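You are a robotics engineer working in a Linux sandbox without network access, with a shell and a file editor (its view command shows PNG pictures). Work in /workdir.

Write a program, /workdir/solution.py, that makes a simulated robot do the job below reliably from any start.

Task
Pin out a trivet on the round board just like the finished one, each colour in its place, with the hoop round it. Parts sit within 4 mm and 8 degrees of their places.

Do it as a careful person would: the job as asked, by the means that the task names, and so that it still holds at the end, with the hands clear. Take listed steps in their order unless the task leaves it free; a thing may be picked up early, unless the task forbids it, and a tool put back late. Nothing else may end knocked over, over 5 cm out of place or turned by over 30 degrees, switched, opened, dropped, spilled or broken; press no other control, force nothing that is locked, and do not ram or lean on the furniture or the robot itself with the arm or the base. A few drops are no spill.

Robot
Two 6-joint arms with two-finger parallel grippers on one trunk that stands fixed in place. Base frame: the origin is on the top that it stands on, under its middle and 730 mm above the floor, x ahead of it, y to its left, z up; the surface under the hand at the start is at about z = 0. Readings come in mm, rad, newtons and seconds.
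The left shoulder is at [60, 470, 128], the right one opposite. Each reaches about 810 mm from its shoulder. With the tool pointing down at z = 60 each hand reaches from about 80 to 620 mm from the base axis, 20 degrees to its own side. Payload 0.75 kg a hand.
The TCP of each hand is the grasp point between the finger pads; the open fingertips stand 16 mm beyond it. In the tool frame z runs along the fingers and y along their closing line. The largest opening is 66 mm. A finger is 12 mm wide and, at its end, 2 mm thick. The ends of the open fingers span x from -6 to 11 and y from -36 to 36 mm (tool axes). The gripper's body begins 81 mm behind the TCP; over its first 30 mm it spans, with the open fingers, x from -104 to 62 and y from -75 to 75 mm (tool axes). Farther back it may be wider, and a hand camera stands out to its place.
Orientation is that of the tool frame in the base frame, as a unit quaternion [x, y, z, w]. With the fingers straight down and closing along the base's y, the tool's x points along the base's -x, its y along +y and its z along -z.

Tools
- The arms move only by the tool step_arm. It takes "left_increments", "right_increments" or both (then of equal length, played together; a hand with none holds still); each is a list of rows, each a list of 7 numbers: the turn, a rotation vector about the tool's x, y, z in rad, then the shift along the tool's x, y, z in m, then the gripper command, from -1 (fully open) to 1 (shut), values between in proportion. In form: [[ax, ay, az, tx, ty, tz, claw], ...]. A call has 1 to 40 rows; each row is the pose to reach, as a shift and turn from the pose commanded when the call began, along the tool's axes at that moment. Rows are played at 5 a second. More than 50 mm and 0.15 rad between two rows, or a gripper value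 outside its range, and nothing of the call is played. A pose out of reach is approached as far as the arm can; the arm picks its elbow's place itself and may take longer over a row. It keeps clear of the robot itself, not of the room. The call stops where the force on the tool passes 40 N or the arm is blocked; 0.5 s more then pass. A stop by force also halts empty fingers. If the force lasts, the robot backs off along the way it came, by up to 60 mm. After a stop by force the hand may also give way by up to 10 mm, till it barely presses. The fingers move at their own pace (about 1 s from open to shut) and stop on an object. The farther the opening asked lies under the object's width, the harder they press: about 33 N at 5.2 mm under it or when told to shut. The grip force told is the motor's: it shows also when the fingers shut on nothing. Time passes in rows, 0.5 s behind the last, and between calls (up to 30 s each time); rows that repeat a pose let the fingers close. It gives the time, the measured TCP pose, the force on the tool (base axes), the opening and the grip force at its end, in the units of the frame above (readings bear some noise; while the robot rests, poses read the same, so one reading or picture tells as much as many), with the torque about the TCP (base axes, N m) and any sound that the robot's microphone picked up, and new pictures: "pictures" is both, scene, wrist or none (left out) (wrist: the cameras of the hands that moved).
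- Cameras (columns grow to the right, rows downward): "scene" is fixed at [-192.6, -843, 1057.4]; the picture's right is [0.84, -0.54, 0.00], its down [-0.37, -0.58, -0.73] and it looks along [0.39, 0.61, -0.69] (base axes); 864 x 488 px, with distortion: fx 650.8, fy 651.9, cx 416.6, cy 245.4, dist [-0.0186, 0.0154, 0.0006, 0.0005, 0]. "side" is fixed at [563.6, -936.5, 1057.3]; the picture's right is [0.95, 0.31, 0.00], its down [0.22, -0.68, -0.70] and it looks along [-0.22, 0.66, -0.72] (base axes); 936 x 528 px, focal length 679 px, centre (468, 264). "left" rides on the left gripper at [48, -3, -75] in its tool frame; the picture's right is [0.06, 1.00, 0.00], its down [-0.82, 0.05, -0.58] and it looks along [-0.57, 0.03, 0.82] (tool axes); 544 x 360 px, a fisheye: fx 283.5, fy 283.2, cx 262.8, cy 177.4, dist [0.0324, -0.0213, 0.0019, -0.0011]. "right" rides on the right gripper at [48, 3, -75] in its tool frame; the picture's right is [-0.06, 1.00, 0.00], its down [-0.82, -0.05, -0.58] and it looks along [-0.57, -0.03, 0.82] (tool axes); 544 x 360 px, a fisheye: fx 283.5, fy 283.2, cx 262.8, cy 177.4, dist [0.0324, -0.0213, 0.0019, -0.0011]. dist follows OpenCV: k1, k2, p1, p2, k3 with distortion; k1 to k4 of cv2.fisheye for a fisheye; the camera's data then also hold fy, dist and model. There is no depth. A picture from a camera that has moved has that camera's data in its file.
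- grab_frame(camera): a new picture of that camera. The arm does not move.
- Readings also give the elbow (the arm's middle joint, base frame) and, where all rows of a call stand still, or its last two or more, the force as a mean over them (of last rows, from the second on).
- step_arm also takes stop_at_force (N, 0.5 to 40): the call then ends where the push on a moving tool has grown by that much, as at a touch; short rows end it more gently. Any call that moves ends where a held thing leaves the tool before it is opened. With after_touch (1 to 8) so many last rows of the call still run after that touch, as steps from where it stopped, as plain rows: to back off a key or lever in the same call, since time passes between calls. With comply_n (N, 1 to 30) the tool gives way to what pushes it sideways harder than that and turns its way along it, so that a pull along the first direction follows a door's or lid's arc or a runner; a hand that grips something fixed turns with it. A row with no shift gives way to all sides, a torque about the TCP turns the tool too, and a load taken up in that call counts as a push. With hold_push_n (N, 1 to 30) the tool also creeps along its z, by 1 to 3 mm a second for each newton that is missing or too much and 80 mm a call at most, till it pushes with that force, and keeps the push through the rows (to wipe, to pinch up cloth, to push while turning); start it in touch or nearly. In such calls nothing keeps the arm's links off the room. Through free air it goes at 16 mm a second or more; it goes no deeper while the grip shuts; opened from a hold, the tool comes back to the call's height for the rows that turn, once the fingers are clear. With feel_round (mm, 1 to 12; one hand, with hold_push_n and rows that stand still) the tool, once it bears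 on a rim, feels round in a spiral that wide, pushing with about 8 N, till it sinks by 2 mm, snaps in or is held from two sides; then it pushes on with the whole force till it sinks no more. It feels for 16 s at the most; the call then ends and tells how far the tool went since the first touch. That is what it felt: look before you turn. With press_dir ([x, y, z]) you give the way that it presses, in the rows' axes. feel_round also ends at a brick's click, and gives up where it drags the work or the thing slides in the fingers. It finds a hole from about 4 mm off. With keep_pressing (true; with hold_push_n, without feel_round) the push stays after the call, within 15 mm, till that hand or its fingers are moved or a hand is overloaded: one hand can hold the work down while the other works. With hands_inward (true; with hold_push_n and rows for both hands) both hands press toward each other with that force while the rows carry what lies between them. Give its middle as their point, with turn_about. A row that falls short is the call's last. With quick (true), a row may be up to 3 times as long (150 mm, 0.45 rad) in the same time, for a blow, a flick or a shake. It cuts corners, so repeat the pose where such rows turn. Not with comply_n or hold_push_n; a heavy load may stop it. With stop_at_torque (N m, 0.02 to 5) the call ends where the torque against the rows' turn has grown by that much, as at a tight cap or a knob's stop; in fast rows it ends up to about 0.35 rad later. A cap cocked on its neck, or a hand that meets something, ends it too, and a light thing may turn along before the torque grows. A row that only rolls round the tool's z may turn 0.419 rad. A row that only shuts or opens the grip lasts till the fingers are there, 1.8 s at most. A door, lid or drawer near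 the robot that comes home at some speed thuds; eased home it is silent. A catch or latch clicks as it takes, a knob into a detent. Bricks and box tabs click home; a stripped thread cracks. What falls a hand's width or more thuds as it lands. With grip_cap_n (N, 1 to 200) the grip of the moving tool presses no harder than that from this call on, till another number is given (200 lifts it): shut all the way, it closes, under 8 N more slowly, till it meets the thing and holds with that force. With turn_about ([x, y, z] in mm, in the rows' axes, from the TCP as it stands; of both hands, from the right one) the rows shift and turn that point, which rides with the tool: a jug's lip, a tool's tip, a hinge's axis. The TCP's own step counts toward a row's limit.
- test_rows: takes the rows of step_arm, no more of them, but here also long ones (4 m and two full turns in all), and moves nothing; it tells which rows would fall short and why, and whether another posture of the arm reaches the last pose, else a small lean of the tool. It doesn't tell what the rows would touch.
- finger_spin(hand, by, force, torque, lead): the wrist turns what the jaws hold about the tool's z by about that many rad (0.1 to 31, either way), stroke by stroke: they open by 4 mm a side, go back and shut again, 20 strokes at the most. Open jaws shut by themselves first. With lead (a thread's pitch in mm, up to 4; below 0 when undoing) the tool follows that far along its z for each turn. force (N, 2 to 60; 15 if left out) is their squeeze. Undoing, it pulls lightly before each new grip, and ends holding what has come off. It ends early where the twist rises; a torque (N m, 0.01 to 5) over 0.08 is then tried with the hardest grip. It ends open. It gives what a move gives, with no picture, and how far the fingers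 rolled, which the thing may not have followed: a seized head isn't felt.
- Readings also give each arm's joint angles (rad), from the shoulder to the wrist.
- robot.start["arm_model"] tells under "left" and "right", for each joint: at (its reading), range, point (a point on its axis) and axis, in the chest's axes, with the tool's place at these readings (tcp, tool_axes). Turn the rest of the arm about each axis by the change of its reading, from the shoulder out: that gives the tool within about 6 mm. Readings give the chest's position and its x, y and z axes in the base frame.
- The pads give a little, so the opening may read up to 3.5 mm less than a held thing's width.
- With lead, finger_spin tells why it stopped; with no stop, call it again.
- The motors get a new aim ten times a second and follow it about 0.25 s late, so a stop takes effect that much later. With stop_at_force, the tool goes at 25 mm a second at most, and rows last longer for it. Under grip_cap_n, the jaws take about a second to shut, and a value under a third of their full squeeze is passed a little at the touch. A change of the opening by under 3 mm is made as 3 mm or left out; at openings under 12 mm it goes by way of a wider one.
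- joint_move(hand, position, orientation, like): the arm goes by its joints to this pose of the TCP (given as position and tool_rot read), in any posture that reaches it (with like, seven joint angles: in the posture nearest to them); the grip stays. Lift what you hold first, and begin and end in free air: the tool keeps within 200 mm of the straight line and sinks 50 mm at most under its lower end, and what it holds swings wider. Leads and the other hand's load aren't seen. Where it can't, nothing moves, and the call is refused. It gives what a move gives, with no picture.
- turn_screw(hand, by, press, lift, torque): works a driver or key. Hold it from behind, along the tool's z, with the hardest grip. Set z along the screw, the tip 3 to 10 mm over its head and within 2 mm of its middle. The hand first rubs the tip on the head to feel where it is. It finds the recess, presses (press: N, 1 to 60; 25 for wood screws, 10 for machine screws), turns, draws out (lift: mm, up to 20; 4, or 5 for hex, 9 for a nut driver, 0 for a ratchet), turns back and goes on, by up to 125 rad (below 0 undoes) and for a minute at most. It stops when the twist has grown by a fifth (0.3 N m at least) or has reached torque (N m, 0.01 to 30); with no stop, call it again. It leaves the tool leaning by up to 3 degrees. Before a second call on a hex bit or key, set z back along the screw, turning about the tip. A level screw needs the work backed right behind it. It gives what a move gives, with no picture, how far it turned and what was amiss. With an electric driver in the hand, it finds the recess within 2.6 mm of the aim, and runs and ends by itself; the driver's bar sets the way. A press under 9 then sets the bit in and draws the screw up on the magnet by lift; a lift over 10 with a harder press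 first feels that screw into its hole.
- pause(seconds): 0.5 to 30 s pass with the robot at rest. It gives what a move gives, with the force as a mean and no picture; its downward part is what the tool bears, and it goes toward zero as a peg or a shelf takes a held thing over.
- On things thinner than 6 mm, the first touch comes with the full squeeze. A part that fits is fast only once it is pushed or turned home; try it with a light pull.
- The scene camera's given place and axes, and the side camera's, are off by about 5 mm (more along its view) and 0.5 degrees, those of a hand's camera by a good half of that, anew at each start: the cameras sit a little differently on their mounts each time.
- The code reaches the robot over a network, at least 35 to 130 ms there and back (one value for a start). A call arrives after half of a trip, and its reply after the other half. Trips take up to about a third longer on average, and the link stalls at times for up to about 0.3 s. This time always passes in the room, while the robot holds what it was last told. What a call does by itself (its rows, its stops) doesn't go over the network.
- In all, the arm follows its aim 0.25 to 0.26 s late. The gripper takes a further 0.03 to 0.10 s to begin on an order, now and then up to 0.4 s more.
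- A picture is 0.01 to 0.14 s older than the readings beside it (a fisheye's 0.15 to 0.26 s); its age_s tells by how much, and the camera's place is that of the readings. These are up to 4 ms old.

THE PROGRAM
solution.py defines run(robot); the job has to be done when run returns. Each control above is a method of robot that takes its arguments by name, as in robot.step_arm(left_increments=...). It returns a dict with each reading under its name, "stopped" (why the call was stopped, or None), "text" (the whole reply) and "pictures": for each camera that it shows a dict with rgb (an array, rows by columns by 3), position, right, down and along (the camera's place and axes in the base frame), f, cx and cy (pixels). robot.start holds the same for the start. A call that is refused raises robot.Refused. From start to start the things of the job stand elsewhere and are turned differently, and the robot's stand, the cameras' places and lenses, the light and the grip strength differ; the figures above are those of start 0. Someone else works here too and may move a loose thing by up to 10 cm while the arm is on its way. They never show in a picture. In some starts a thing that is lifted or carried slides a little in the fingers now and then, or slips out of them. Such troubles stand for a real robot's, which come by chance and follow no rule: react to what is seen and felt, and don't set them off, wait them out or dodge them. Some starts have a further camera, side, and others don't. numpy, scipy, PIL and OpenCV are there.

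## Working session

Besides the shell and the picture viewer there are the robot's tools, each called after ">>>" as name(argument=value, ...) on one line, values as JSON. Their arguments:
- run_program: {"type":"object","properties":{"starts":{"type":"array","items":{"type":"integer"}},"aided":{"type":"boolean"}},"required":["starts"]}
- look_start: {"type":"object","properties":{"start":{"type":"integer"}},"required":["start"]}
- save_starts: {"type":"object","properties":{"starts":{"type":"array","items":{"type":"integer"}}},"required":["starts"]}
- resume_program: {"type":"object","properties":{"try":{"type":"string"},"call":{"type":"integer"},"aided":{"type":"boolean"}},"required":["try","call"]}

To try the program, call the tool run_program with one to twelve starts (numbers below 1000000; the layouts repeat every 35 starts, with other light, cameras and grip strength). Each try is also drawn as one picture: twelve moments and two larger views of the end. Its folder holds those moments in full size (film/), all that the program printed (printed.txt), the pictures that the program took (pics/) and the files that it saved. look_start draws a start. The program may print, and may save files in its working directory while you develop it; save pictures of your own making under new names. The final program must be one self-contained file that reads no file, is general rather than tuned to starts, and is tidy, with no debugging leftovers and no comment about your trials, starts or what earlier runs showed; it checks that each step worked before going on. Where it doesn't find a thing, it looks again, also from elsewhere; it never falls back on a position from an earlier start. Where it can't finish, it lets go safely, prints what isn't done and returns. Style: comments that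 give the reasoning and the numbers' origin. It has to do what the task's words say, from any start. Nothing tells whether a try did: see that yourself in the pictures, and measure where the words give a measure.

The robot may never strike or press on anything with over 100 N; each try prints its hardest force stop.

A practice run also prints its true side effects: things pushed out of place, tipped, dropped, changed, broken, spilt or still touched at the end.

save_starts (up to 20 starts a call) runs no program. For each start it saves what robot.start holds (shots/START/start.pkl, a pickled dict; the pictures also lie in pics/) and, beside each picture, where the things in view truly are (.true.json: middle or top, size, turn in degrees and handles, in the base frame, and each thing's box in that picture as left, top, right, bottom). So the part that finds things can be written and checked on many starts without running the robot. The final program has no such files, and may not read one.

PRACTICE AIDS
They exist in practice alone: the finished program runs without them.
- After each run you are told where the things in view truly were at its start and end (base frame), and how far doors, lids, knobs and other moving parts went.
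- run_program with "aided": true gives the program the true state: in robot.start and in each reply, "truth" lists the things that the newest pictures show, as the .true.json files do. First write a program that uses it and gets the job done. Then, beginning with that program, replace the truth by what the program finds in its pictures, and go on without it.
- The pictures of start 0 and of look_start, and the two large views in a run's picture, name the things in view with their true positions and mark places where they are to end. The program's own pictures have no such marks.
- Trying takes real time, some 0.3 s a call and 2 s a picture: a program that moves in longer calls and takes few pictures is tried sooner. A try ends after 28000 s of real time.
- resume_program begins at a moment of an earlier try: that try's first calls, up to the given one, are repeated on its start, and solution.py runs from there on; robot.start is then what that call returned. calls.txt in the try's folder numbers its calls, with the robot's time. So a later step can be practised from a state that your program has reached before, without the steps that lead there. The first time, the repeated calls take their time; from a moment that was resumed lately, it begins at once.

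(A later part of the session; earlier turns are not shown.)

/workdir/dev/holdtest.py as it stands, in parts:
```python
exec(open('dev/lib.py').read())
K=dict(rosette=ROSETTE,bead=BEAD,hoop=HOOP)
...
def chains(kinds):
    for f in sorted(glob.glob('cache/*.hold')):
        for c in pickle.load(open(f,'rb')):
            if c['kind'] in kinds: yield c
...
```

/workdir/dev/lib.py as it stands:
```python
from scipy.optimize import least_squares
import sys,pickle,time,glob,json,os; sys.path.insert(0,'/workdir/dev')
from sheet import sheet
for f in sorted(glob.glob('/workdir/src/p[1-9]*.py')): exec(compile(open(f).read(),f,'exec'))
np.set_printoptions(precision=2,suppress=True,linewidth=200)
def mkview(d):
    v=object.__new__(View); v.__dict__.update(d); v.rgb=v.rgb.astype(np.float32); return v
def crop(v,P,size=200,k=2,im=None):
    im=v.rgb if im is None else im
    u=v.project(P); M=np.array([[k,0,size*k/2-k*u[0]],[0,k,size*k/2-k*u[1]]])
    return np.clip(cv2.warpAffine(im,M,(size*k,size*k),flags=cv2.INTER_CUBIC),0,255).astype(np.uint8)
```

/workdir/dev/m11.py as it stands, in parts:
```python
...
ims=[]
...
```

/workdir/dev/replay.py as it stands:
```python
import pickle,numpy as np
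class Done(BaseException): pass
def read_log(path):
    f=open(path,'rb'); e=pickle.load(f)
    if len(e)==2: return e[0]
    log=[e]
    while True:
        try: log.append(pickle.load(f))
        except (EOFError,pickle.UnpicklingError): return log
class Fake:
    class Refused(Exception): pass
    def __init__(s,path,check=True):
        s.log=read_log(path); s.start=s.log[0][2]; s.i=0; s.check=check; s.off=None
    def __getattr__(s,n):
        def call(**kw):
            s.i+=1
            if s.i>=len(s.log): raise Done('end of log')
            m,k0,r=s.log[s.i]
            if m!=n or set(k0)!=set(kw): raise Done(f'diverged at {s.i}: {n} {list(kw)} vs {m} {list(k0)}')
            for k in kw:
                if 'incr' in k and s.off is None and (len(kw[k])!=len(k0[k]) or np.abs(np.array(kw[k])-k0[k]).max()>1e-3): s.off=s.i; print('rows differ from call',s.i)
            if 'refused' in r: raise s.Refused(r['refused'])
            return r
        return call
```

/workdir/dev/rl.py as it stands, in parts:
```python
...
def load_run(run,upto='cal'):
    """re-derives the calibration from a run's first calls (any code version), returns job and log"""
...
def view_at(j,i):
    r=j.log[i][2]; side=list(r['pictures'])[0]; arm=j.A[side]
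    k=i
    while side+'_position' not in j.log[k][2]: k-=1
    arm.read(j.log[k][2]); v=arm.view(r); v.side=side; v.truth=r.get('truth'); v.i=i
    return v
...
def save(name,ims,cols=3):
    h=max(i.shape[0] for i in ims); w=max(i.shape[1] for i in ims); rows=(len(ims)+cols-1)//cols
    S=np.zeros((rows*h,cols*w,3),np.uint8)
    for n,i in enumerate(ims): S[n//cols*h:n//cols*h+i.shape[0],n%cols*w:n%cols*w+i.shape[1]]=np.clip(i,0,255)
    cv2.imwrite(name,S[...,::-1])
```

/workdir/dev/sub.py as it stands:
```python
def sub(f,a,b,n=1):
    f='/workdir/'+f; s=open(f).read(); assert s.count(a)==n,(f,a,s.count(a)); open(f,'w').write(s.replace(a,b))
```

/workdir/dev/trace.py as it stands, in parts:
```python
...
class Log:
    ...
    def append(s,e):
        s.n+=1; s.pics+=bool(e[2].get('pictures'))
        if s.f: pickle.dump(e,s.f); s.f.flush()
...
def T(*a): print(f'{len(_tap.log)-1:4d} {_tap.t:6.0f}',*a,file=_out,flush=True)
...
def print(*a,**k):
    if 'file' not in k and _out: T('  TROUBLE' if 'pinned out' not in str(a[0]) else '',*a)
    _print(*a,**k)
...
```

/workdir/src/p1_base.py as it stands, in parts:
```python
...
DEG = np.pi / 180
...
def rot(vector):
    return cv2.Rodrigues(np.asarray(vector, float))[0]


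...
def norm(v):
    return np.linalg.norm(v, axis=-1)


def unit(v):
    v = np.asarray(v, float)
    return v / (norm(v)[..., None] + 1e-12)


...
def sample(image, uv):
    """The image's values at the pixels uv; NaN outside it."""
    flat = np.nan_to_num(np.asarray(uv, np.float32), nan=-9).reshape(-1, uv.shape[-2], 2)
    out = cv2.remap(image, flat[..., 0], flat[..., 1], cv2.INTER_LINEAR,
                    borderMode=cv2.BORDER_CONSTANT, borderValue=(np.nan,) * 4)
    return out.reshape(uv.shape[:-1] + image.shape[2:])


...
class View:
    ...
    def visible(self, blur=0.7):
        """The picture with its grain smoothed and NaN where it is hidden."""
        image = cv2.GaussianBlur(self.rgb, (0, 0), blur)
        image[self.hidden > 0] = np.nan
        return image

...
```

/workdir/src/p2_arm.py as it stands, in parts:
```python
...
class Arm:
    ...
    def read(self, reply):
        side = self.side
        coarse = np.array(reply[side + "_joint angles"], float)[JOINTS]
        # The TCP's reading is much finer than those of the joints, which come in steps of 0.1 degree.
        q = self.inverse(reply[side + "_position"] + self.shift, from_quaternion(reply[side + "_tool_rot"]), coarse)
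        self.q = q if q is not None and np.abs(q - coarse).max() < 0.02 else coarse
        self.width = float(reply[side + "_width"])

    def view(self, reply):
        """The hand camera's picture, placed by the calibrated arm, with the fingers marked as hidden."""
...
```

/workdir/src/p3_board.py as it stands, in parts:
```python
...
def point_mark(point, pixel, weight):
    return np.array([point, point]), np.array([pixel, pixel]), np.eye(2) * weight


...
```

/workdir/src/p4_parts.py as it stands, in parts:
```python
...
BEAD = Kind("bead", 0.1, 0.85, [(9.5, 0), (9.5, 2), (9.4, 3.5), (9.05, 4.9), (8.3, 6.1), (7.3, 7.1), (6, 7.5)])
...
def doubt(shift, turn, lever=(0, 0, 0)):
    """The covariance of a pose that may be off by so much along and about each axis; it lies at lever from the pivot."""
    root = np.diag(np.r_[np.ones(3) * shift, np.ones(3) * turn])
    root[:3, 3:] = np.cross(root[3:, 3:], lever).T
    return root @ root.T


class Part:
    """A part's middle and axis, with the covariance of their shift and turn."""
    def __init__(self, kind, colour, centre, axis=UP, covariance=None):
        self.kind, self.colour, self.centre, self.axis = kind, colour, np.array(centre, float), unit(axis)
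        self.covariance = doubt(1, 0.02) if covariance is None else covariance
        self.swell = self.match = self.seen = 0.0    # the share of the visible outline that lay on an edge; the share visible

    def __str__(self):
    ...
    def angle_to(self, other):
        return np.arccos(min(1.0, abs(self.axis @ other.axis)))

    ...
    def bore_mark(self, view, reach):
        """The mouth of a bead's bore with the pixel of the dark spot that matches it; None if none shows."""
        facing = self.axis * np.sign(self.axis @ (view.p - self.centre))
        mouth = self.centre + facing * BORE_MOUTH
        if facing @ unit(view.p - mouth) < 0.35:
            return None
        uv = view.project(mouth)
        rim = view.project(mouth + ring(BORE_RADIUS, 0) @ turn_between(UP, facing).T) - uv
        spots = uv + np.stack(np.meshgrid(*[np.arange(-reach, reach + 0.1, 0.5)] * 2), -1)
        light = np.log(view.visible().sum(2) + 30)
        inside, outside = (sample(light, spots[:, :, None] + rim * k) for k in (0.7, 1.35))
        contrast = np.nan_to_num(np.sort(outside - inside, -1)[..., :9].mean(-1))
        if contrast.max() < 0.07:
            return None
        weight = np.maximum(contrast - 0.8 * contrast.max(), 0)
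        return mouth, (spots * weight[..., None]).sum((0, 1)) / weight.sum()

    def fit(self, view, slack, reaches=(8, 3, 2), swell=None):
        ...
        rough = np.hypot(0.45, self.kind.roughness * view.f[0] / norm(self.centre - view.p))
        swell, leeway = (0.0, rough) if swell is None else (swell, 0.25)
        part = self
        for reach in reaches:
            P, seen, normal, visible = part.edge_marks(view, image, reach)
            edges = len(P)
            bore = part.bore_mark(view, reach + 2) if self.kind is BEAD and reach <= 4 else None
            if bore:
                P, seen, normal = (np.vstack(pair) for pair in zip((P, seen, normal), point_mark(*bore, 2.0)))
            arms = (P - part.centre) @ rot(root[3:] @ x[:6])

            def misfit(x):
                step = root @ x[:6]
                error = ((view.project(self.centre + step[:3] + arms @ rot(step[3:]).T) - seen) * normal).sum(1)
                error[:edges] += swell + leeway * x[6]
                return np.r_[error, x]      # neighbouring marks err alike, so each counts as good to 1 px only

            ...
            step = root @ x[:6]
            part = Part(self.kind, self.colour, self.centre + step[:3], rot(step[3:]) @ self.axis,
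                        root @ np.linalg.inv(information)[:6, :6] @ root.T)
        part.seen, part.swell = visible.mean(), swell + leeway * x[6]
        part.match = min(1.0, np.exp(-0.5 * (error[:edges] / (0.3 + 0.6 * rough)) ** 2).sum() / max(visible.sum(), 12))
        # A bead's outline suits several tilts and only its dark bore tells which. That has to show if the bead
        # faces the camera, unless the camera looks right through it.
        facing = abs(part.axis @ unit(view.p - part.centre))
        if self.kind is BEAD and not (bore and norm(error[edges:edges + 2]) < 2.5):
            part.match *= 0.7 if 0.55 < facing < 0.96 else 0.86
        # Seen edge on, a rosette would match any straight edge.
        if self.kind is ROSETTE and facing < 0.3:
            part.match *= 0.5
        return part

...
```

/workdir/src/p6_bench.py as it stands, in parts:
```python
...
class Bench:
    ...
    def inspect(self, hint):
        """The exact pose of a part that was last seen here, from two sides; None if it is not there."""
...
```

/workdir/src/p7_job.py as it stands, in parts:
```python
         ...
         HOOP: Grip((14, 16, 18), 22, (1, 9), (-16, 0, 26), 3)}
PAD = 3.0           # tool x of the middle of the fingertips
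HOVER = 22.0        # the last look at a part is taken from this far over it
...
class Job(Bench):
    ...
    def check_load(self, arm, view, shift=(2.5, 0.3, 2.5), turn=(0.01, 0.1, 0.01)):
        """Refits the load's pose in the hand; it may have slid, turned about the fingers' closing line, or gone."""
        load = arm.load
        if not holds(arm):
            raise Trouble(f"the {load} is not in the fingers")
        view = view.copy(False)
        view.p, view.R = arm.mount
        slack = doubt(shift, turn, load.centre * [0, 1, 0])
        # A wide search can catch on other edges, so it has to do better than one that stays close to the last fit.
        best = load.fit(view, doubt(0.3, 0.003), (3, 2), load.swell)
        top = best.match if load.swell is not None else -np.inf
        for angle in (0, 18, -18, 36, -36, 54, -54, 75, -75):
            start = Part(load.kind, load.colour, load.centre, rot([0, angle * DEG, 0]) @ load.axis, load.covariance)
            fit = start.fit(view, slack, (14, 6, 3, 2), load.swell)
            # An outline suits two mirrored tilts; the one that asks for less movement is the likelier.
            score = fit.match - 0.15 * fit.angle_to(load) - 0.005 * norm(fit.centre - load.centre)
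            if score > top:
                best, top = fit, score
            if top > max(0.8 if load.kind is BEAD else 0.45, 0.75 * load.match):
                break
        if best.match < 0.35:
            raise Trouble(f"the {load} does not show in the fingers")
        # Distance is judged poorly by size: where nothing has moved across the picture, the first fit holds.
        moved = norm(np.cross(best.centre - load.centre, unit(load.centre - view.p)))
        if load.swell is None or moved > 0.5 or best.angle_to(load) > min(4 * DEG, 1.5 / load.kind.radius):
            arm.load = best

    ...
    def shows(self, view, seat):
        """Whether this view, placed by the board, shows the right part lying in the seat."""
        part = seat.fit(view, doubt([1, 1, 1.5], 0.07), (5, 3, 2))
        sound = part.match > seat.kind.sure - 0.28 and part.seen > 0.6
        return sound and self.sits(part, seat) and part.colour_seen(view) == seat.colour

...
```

View /workdir/t.png

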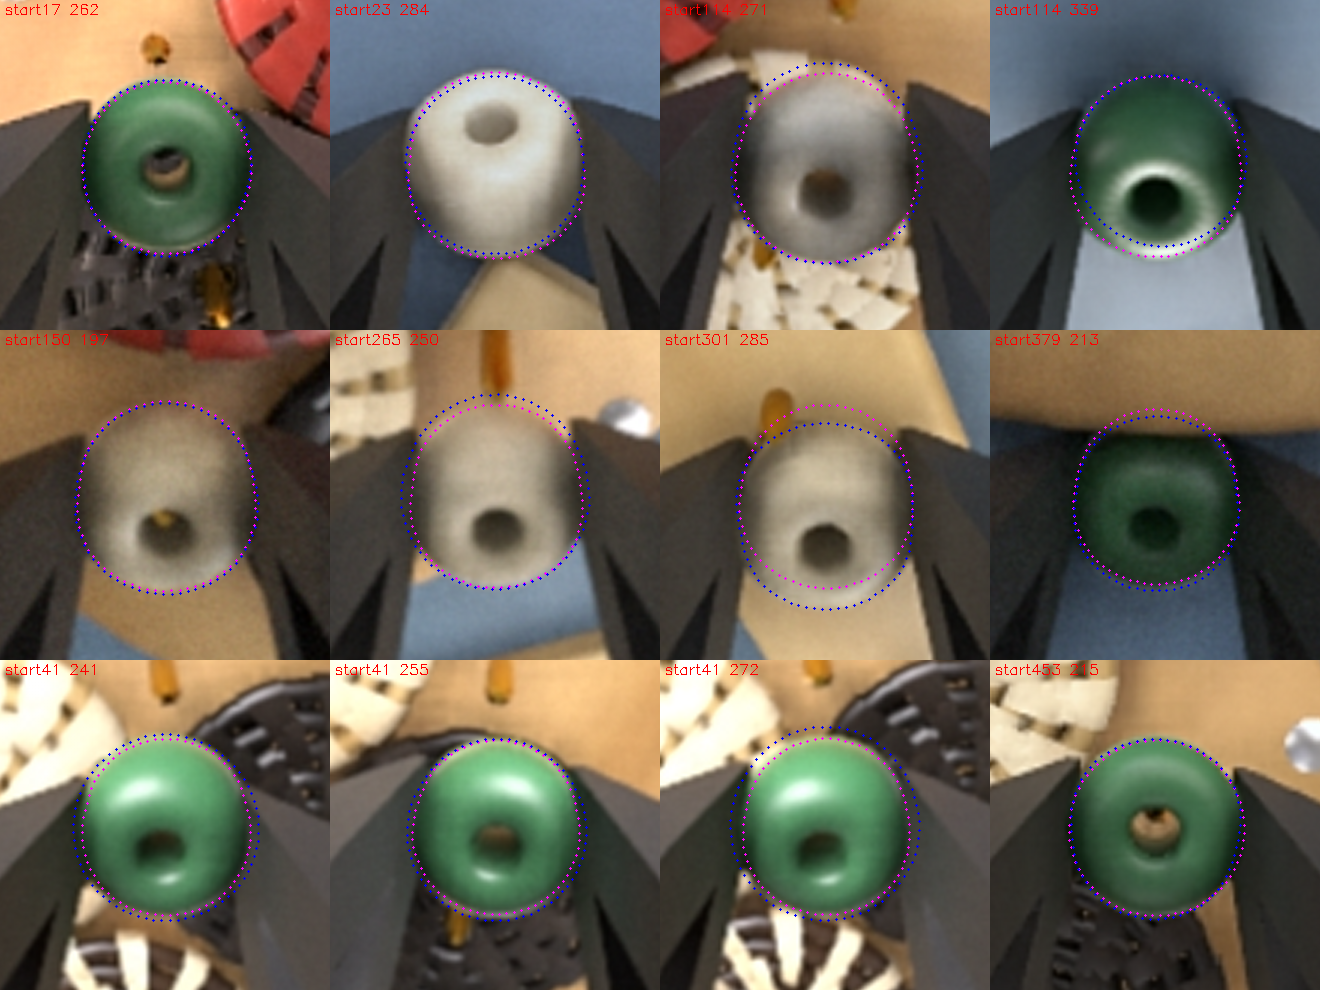

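```bash
cd /workdir && cat > dev/h3.py <<'E'
exec(open('dev/holdtest.py').read().split("if __name__")[0])
for kind in ('bead','rosette','hoop'):
    D=[]
    for c in chains([kind]):
        prev=None
        for n,s in enumerate(c['steps']):
            p,R=s['view']['tool']; t=R.T@(s['true']-p)
            if n==0: D.append(t-c['hold']*[1,1,1])
            if prev is not None and n>=2 and norm(t-prev)>(2 if kind!='hoop' else 3.5): print(c['run'],s['i'],n,c['colour'],kind,prev,t,t-prev,'tilt',c['steps'][n-1]['tilt'],s['tilt'])
            if n==1 and abs((t-prev)[2])>2.5: print(c['run'],s['i'],n,c['colour'],kind,prev,t,t-prev,'tilt',c['steps'][n-1]['tilt'],s['tilt'])
            prev=t
    print(kind,np.percentile(D,[5,50,95],axis=0))
E
python dev/h3.py
```

```text
012_start23 286 1 cream bead [11.49  3.47 12.91] [8.84 2.74 9.63] [-2.64 -0.73 -3.28] tilt 52.0 87.0
012_start23 341 1 cream bead [ 4.4   6.17 11.67] [9.18 2.73 8.84] [ 4.78 -3.44 -2.83] tilt 20.0 22.0
012_start4 235 1 cream bead [ 2.02 -6.24 10.53] [ 7.74  6.65 13.33] [ 5.72 12.89  2.8 ] tilt 0.0 0.0
013_start150 245 1 green bead [ 1.07 -1.28 12.42] [ 1.12 -0.02 19.39] [0.05 1.27 6.97] tilt 0.0 2.0
013_start150 273 3 cream bead [3.2  0.99 9.38] [5.31 1.4  2.99] [ 2.1   0.41 -6.38] tilt 4.0 16.0
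013_start265 310 1 cream bead [-0.82 -3.29  9.87] [-1.47  1.06 13.53] [-0.65  4.35  3.66] tilt 0.0 2.0
013_start301 287 1 cream bead [-3.76 -4.4   8.96] [-2.22 -2.35 14.66] [1.55 2.04 5.71] tilt 0.0 47.0
013_start340 229 1 green bead [-3.34  1.9   9.71] [ 6.51  4.75 14.1 ] [9.85 2.85 4.39] tilt 0.0 2.0
013_start340 337 1 green bead [-1.    5.41 12.12] [ 5.34 -6.4  14.74] [  6.34 -11.8    2.62] tilt 0.0 4.0
013_start453 216 3 green bead [-0.25 -1.88  9.61] [-0.41  0.08  8.63] [-0.16  1.97 -0.98] tilt 0.0 12.0
bead [[-6.4  -5.98 -2.04]
 [-0.57  0.68 -0.46]
 [ 6.36  5.63  1.25]]
012_start4 49 1 striped rosette [-8.98  1.09 10.8 ] [-2.34  6.06 14.97] [6.64 4.97 4.17] tilt 0.0 1.0
013_start379 124 1 black rosette [ 3.53  1.43 10.51] [ 3.94  2.41 16.07] [0.41 0.99 5.56] tilt 0.0 9.0
013_start379 149 3 cream rosette [ 3.61  3.16 12.36] [3.63 3.2  9.98] [ 0.03  0.04 -2.38] tilt 2.0 15.0
rosette [[-7.59 -4.36 -1.06]
 [-0.63  0.92  0.02]
 [ 6.16  5.12  1.21]]
012_start4 345 8 striped hoop [ 3.34 82.49 12.07] [-0.34 84.07 27.94] [-3.68  1.58 15.86] tilt 2.0 7.0
013_start114 385 1 striped hoop [  0.59 -90.76  18.08] [  1.72 -90.67  21.94] [1.13 0.09 3.86] tilt 0.0 3.0
013_start187 334 1 striped hoop [  1.68 -85.93  12.6 ] [  2.41 -86.6   16.28] [ 0.73 -0.67  3.68] tilt 0.0 0.0
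hoop [[-8.61 -4.37 -3.61]
 [-1.5  -1.26 -0.97]
 [ 4.52  4.73  3.41]]
```

```bash
cd /workdir && cat > /tmp/e.py <<'E'
exec(open('/workdir/dev/sub.py').read())
f='src/p4_parts.py'
sub(f,'''        self.swell = self.match = self.seen = 0.0    # the share of the visible outline that lay on an edge; the share visible
''','''        # Of the last fit: the share of the outline that was visible, the share of that which lay on an edge,
        # how many pixels it was swollen, and how dark a bead's bore showed.
        self.seen = self.match = self.swell = self.bore = 0.0
''')
sub(f,'''with the pixel of the dark spot that matches it; None if none shows."""''','''with the pixel and contrast of the dark spot that matches it; None if none shows."""''')
sub(f,'''        return mouth, (spots * weight[..., None]).sum((0, 1)) / weight.sum()
''','''        return mouth, (spots * weight[..., None]).sum((0, 1)) / weight.sum(), contrast.max()
''')
sub(f,"point_mark(*bore, 2.0)","point_mark(*bore[:2], 2.0)")
sub(f,'''        if self.kind is BEAD and not (bore and norm(error[edges:edges + 2]) < 2.5):
''','''        if bore and norm(error[edges:edges + 2]) < 2.5:
            part.bore = bore[2]
        elif self.kind is BEAD:
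''')
f='src/p7_job.py'
s=open('/workdir/'+f).read()
a=s.index("        # A wide search can catch on other edges"); b=s.index("        if best.match < 0.35:")
s=s[:a]+'''
        def merit(fit):
            """A clear bore speaks for a bead's tilt; else the pose that asks for less movement is the likelier."""
            return fit.match + min(fit.bore, P_[0]) - P_[1] * fit.angle_to(load) - P_[2] * norm(fit.centre - load.centre)

        # A wide search can catch on other edges, so it has to do clearly better than one that stays close to the last fit.
        best = load.fit(view, doubt(0.3, 0.003), (3, 2), load.swell)
        top = merit(best) + (P_[3] if load.swell is None else P_[4])
        for angle in (0, 18, -18, 36, -36, 54, -54, 75, -75):
            start = Part(load.kind, load.colour, load.centre, rot([0, angle * DEG, 0]) @ load.axis, load.covariance)
            fit = start.fit(view, slack, (14, 6, 3, 2), load.swell)
            if merit(fit) > top:
                best, top = fit, merit(fit)
            if top > (P_[5] if load.kind is BEAD else max(0.45, 0.75 * load.match)):
                break
'''+s[b:]
s=s.replace("PAD = 3.0 ","P_=[.35,.25,.02,-.15,.15,1.0]\nPAD = 3.0 ")
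open('/workdir/'+f,'w').write(s)
E
python /tmp/e.py; (python dev/holdtest.py bead > /tmp/a.txt &  python dev/holdtest.py hoop rosette > /tmp/b.txt; wait); cat /tmp/a.txt /tmp/b.txt
```

```text
013_start114 221 1 green bead [4.03 0.09 8.65] [-4.74  1.  ] m0.92 new err 3 true t4 dz 3.2
013_start114 250 1 cream bead [ 3.24  0.11 12.64] [-40.45   1.64] m0.93 new err 11 true t3 dz -0.9
013_start150 197 3 cream bead [3.55 0.04 8.83] [-5.39  1.09] m0.69 new err 12 true t1 dz 1.5
013_start150 273 3 cream bead [ 3.25 -0.5  12.09] [-18.48   0.35] m0.79 new err 13 true t16 dz -9.3
013_start301 285 0 cream bead [ 1.97  1.85 10.6 ] [51.4  -8.59] m0.47 new err 56 true t0 dz -1.6
013_start379 279 1 green bead [ 0.5   0.07 15.29] [-58.74  -1.37] m0.98 new err 29 true t7 dz -4.0
013_start453 215 2 green bead [ 1.54  0.14 13.2 ] [-57.95  -0.17] m0.96 new err 39 true t0 dz -2.8
013_start78 323 4 green bead [3.97 0.33 8.58] [-2.07  0.08] m0.94 same err 3 true t5 dz 3.3
bead 426 tilt [ 1.15  3.58 14.9 ] dz [0.62 1.57 3.14] changed 29.0
012_start4 339 6 striped hoop [ 4.4  88.74 12.43] [ 1.03 -0.52] m0.64 same err 3 true t5 dz -2.2
013_start114 386 2 striped hoop [  4.04 -89.17  21.73] [-5.37 -3.38] m0.54 new err 7 true t14 dz -1.6
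013_start187 318 0 striped hoop [-0.16 88.86 12.01] [-1.04 -0.91] m0.70 new err 1 true t0 dz -4.6
013_start265 82 3 black rosette [ 3.04  0.04 11.26] [7.45 0.31] m0.81 same err 5 true t5 dz 0.7
013_start265 348 0 striped hoop [ 1.97 89.44 19.8 ] [-14.48   0.77] m0.63 new err 3 true t0 dz -3.1
rosette 452 tilt [0.87 1.71 3.53] dz [0.46 1.11 1.64] changed 9.0
hoop 85 tilt [ 0.61  1.75 21.81] dz [ 0.92  2.26 19.89] changed 13.0
```

```bash
cd /workdir && cat > /tmp/e.py <<'E'
exec(open('/workdir/dev/sub.py').read())
f='src/p4_parts.py'
sub(f,'''        contrast = np.nan_to_num(np.sort(outside - inside, -1)[..., :9].mean(-1))
''','''        darker = np.nan_to_num(np.sort(outside - inside, -1))
        contrast = darker[..., :9].mean(-1)
''')
sub(f,"weight.sum(), contrast.max()","weight.sum(), darker[..., 3].max()")
E
python /tmp/e.py; python dev/h2.py 114:250 379:279 453:215 150:273 150:197 301:285 114:221 | grep '\*'; python dev/holdtest.py bead
```

```text
013_start114 221 1 * old m0.72 sw-0.2 tight m0.61 seen0.46 facing 0.89 bore [ 0.25 -1.26] -> [4.03 0.09 8.65] -5 m0.92 w17.3 true t 4.0 est t1
013_start114 250 1 * old m0.97 sw0.3 tight m0.84 seen0.49 facing 1.00 bore [ 2.45 -0.3 ] -> [ 3.24  0.11 12.64] -40 m0.93 w17.6 true t 3.0 est t14
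013_start150 197 3 * old m0.96 sw0.4 tight m0.42 seen0.49 facing 0.82 bore [ 0.34 -1.39] -> [3.55 0.04 8.83] -5 m0.69 w17.4 true t 1.0 est t13
013_start150 273 3 * old m0.94 sw1.0 tight m0.79 seen0.46 facing 0.99 bore [0.54 0.  ] -> [ 3.25 -0.5  12.09] -18 m0.79 w17.1 true t 16.0 est t3
013_start301 285 0 * old m0.00 sw9.0 tight m0.31 seen0.46 facing 0.88 bore [0.04 3.31] -> [ 1.97  1.85 10.6 ] 51 m0.47 w17.7 true t 0.0 est t56
013_start379 279 1 * old m1.00 sw0.0 tight m0.84 seen0.44 facing 1.00 bore None -> [ 0.5   0.07 15.29] -59 m0.98 w17.4 true t 7.0 est t36
013_start453 215 2 * old m0.92 sw0.1 tight m0.75 seen0.47 facing 0.99 bore [ 3.65 -2.  ] -> [ 1.54  0.14 13.2 ] -58 m0.96 w17.6 true t 0.0 est t39
013_start114 221 1 green bead [4.03 0.09 8.65] [-4.74  1.  ] m0.92 new err 3 true t4 dz 3.2
013_start114 250 1 cream bead [ 3.24  0.11 12.64] [-40.45   1.64] m0.93 new err 11 true t3 dz -0.9
013_start150 197 3 cream bead [3.55 0.04 8.83] [-5.39  1.09] m0.69 new err 12 true t1 dz 1.5
013_start150 273 3 cream bead [ 3.25 -0.5  12.09] [-18.48   0.35] m0.79 new err 13 true t16 dz -9.3
013_start301 285 0 cream bead [ 1.97  1.85 10.6 ] [51.4  -8.59] m0.47 new err 56 true t0 dz -1.6
013_start379 279 1 green bead [ 0.5   0.07 15.29] [-58.74  -1.37] m0.98 new err 29 true t7 dz -4.0
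013_start453 215 2 green bead [ 1.54  0.14 13.2 ] [-57.95  -0.17] m0.96 new err 39 true t0 dz -2.8
013_start78 323 4 green bead [3.97 0.33 8.58] [-2.07  0.08] m0.94 same err 3 true t5 dz 3.3
bead 426 tilt [ 1.15  3.58 14.9 ] dz [0.62 1.57 3.14] changed 29.0
```

View /workdir/t.png

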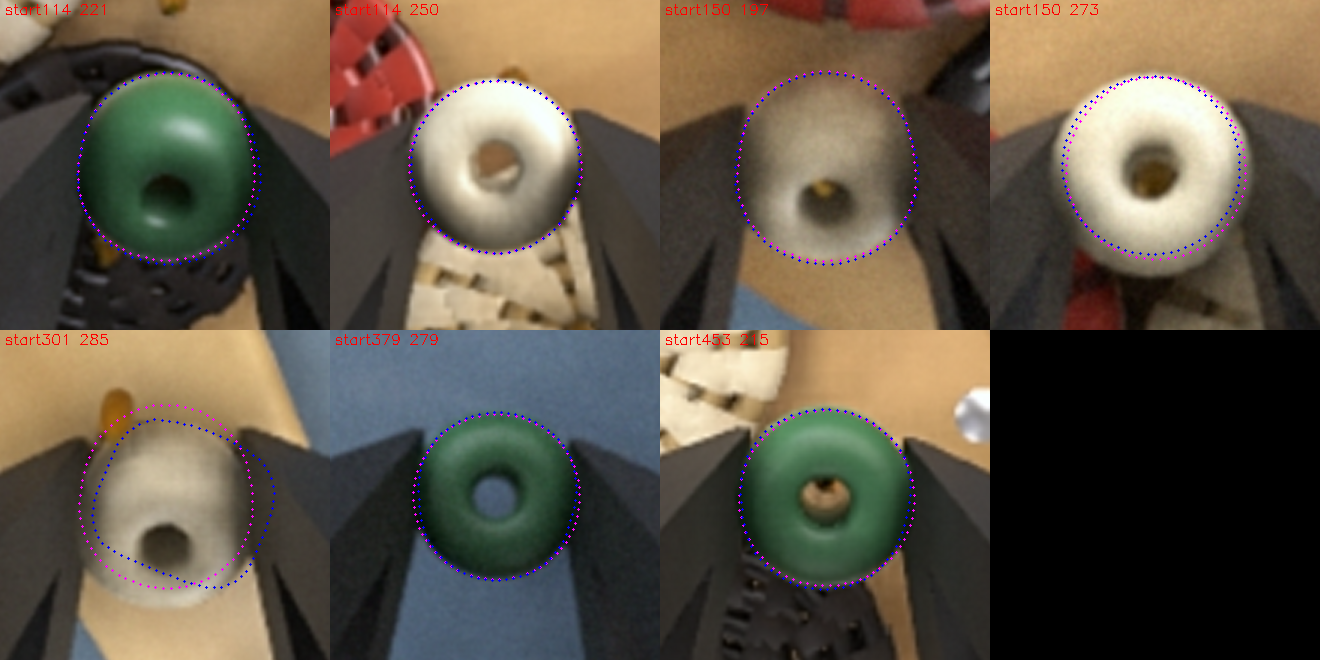

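```bash
cd /workdir && cat > /tmp/e.py <<'E'
exec(open('/workdir/dev/sub.py').read())
f='src/p4_parts.py'
sub(f,'''        if facing @ unit(view.p - mouth) < 0.35:
            return None
''','''        squarely = facing @ unit(view.p - mouth)
        if squarely < 0.35:
            return None
''')
sub(f,'''        light = np.log(view.visible().sum(2) + 30)
        inside, outside = (sample(light, spots[:, :, None] + rim * k) for k in (0.7, 1.35))
        darker = np.nan_to_num(np.sort(outside - inside, -1))
        contrast = darker[..., :9].mean(-1)
''','''        light = np.log(view.visible() + 10)
        inside, outside = (sample(light, spots[:, :, None] + rim * k) for k in (0.7, 1.35))
        # Within 10 degrees of its axis the camera looks through the bore, and anything may show there.
        change = np.abs(outside - inside) if squarely > 0.985 else outside - inside
        contrast = np.nan_to_num(np.sort(change.mean(-1), -1)[..., :9].mean(-1))
''')
sub(f,"weight.sum(), darker[..., 3].max()","weight.sum(), contrast.max()")
E
python /tmp/e.py; python dev/holdtest.py bead > /tmp/a.txt & sed 's/squarely > 0.985/squarely > 0.965/' src/p4_parts.py > /tmp/p4b.py; sed "s#^exec(open('dev/lib.py').read())#exec(open('dev/lib.py').read()); exec(open('/tmp/p4b.py').read().split('# ------',1)[1].split(chr(10),1)[1].replace('ROSETTE = ','_a = ').replace('BEAD = ','_b = ').replace('HOOP = ','_c = '))#" dev/holdtest.py > /tmp/ht2.py; python /tmp/ht2.py bead > /tmp/b.txt; wait; cat /tmp/a.txt; echo; cat /tmp/b.txt
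```

```text
012_start17 261 1 green bead [ 3.02  0.03 11.35] [-18.8    0.54] m0.90 new err 3 true t6 dz 3.9
013_start114 232 3 green bead [ 3.76 -0.04  8.9 ] [-6.19  1.27] m0.94 same err 6 true t8 dz 3.3
013_start150 197 3 cream bead [3.5  0.02 8.87] [-6.06  0.89] m0.70 new err 13 true t1 dz 1.5
013_start150 273 3 cream bead [ 3.24 -0.48 12.1 ] [-18.52   0.37] m0.76 new err 13 true t16 dz -9.3
013_start301 285 0 cream bead [ 1.97  1.85 10.6 ] [51.4  -8.59] m0.47 new err 56 true t0 dz -1.6
013_start78 323 4 green bead [3.99 0.33 8.56] [-2.29  0.03] m0.94 same err 3 true t5 dz 3.3
bead 426 tilt [1.14 3.43 6.22] dz [0.63 1.56 3.3 ] changed 27.0
sed: -e expression #1, char 110: unknown option to 's'
```

```bash
cd /workdir && cat > /tmp/e.py <<'E'
exec(open('/workdir/dev/sub.py').read())
f='src/p7_job.py'
sub(f,"P_=[.35,.25,.02,-.15,.15,1.0]\n","")
sub(f,"min(fit.bore, P_[0]) - P_[1] * fit.angle_to(load) - P_[2] *","min(fit.bore, 0.35) - 0.25 * fit.angle_to(load) - 0.02 *")
sub(f,"(P_[3] if load.swell is None else P_[4])","(-0.15 if load.swell is None else 0.15)")
sub(f,"(P_[5] if","(1 if")
sub(f,"so it has to do clearly better than one that stays close to the last fit.","so it has to do clearly better than one that stays close to an earlier fit.")
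E
python /tmp/e.py; cat dev/m11.py; grep -n "inspect\|STOP\|TROUBLE\|grasp" runs/013_start150/trace.txt | sed -n 14,50p | cut -c1-200
```

```text
exec(open('dev/rl.py').read())
import re
ims=[]
for run in ('013_start150','013_start187','013_start41','013_start265','013_start301','013_start453','012_start4','012_start17'):
    j=load_run(run)
    for l in open(f'runs/{run}/trace.txt'):
        m=re.match(r' *(\d+) .*inspect.*-> \w+ bead \[([^]]*)\].*true \w+ \[([^]]*)\]',l)
        if m and 9<float(m[3].split(',')[2])<20:
            i=int(m[1]); c=np.array(m[2].split(),float); break
    idx=[k for k in range(i,i-6,-1) if j.log[k][2].get('pictures')][:2]
    for k in idx:
        v=view_at(j,k); c=c.round(); g=block(c*[1,1,0]+[-40,-40,15],c*[1,1,0]+[40,40,15],.5).reshape(161,161,3)
        rgb=sample(v.visible(.5),v.project(g)); y=(rgb[...,1]-rgb[...,2])/(rgb[...,1]+rgb[...,2]+20)
        im=np.nan_to_num(rgb); im2=np.dstack([np.nan_to_num(y)*400]*3); im2[np.nan_to_num(y)>.33]=[255,0,0]; ims+= [im,im2]
        print(run,k,np.nanpercentile(y,[50,90,99,100]))
save('pics/m11.png',ims,8)
132: 160    414   grasp left hold [ 3.   0.  11.5] tilt 6 turn 1 direct
149: 184    466   inspect [ 111.6 -137.8   10.4] -> cream bead [ 111.2 -138.1    7.6] t0 m0.95 [true cream [112.0, -137.0, 8.0] t0]
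150: 184    466   grasp right hold [ 3.  0. 11.] tilt 6 turn -3 direct
167: 202    506   inspect [ 197.5 -122.5   11.4] -> green bead [ 193.5 -123.9   17.5] t0 m0.88 [true green [194.0, -123.0, 18.0] t0]
168: 202    506   grasp left hold [ 3.  0. 13.] tilt 12 turn 5 direct
172: 212    542    STOP stopped in row 7 (left hand): the force on the tool passed its limit at 40 N (the readings are from after the stop); the commanded pose is now the measured one []
173: 212    542   TROUBLE Trying again for the green bead: the left arm was stopped: stopped in row 7 (left hand): the force on the tool passed its limit at 40 N (the readings are from after the stop)
176: 219    566   inspect [ 193.5 -123.9   17.5] -> green bead [ 194.5 -125.    17.5] t0 m0.91 [true green [195.0, -124.0, 18.0] t0]
177: 219    566   grasp left hold [ 3.  0. 13.] tilt 12 turn -24 direct
181: 231    599    STOP stopped in row 7 (left hand): the force on the tool passed its limit at 40 N (the readings are from after the stop); the commanded pose is now the measured one []
182: 231    599   TROUBLE Trying again for the green bead: the left arm was stopped: stopped in row 7 (left hand): the force on the tool passed its limit at 40 N (the readings are from after the stop)
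185: 238    622   inspect [ 194.5 -125.    17.5] -> green bead [ 196.3 -128.6   17.6] t0 m0.92 [true green [197.0, -128.0, 18.0] t0]
186: 238    622   grasp left hold [ 3.  0. 13.] tilt 12 turn 30 direct
203: 258    692   inspect [ 127.9 -318.5   12.1] -> cream bead [ 127.3 -318.8    7.6] t0 m0.95 [true cream [128.0, -318.0, 8.0] t0]
204: 258    692   grasp right hold [ 3.  0. 11.] tilt -12 turn -3 direct
216: 274    730    STOP stopped in row 6 (right hand): the force on the tool passed its limit at 40 N (the readings are from after the stop); the commanded pose is now the measured one []
217: 274    730   TROUBLE Trying again for the cream bead: the right arm was stopped: stopped in row 6 (right hand): the force on the tool passed its limit at 40 N (the readings are from after the sto
220: 281    754   inspect [240.4 105.1  25.5] -> cream bead [241.  104.2  25.6] t0 m0.90 [true cream [242.0, 105.0, 26.0] t0]
225: 284    770   inspect [  42.1 -168.6    9.4] -> green bead [  41.6 -169.1    7.6] t0 m0.94 [true green [42.0, -168.0, 8.0] t0]
226: 284    770   grasp right hold [ 3.  0. 11.] tilt -0 turn -25 direct
243: 312    826   inspect [ 390.4 -362.3   10.7] -> cream bead [ 391.2 -362.5    7.6] t0 m0.93 [true cream [392.0, -362.0, 8.0] t0]
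244: 312    826   grasp right hold [ 3.  0. 11.] tilt -0 turn -1 direct
245: 313    830   TROUBLE Trying again for the cream bead: the cream bead is no longer where it was.
249: 316    843   inspect [ 391.2 -362.5    7.6] -> None
253: 319    858   inspect [ 368.1 -291.2   10. ] -> cream bead [ 368.4 -290.6    7.6] t0 m0.94 [true cream [369.0, -290.0, 8.0] t0]
254: 319    858   grasp right hold [ 3.  0. 11.] tilt -0 turn 42 direct
271: 335    901   inspect [ 138.6 -362.8    8.9] -> green bead [ 138.4 -363.     7.6] t0 m0.94 [true green [139.0, -362.0, 8.0] t0]
272: 335    901   grasp right hold [ 3.  0. 11.] tilt -12 turn -2 direct
273: 336    905    STOP None [('right hand out of reach, approached as far as the arm can', "row 10 (row 10: the arm would meet the robot's body; short by 2.0 mm and 0.052 rad)")]
274: 336    905   TROUBLE Trying again for the green bead: the right arm was stopped: it fell short.
277: 340    924   inspect [ 138.4 -363.     7.6] -> green bead [ 138.2 -362.8    7.7] t0 m0.93 [true green [139.0, -362.0, 8.0] t0]
278: 340    924   grasp right hold [ 3.  0. 11.] tilt -12 turn 3 direct
279: 341    928    STOP None [('right hand out of reach, approached as far as the arm can', "row 11 (row 11: the arm would meet the robot's body; short by 4.0 mm and 0.14 rad)")]
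280: 341    928   TROUBLE Trying again for the green bead: the right arm was stopped: it fell short.
283: 345    948   inspect [ 138.2 -362.8    7.7] -> green bead [ 138.2 -362.9    7.7] t0 m0.94 [true green [139.0, -362.0, 8.0] t0]
284: 345    948   grasp right hold [ 3.  0. 13.] tilt -18 turn -23 direct
285: 346    953    STOP None [('right hand out of reach, approached as far as the arm can', "row 13 (row 13: the arm would meet the robot's body; short by 1.0 mm and 0.07 rad)")]
```

```bash
cd /workdir && python dev/m11.py >/dev/null && python - <<'E'
import cv2
im=cv2.imread('/workdir/pics/m11.png'); print(im.shape)
E
cat > dev/m12.py <<'E'
exec(open('dev/rl.py').read())
j=load_run('013_start150'); ims=[]
for k in range(199,204):
    if j.log[k][2].get('pictures'): ims.append(view_at(j,k).rgb)
j=load_run('013_start187')
import re
for l in open('runs/013_start187/trace.txt'):
    m=re.match(r' *(\d+) .*inspect.*-> \w+ bead \[([^]]*)\].*true \w+ \[([^]]*)\]',l)
    if m and 9<float(m[3].split(',')[2])<20: i=int(m[1]); break
for k in range(i-2,i+2):
    if j.log[k][2].get('pictures'): ims.append(view_at(j,k).rgb)
save('t.png',ims[:3]+ims[-3:],3)
E
python dev/m12.py
```

```text
(644, 1288, 3)
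```

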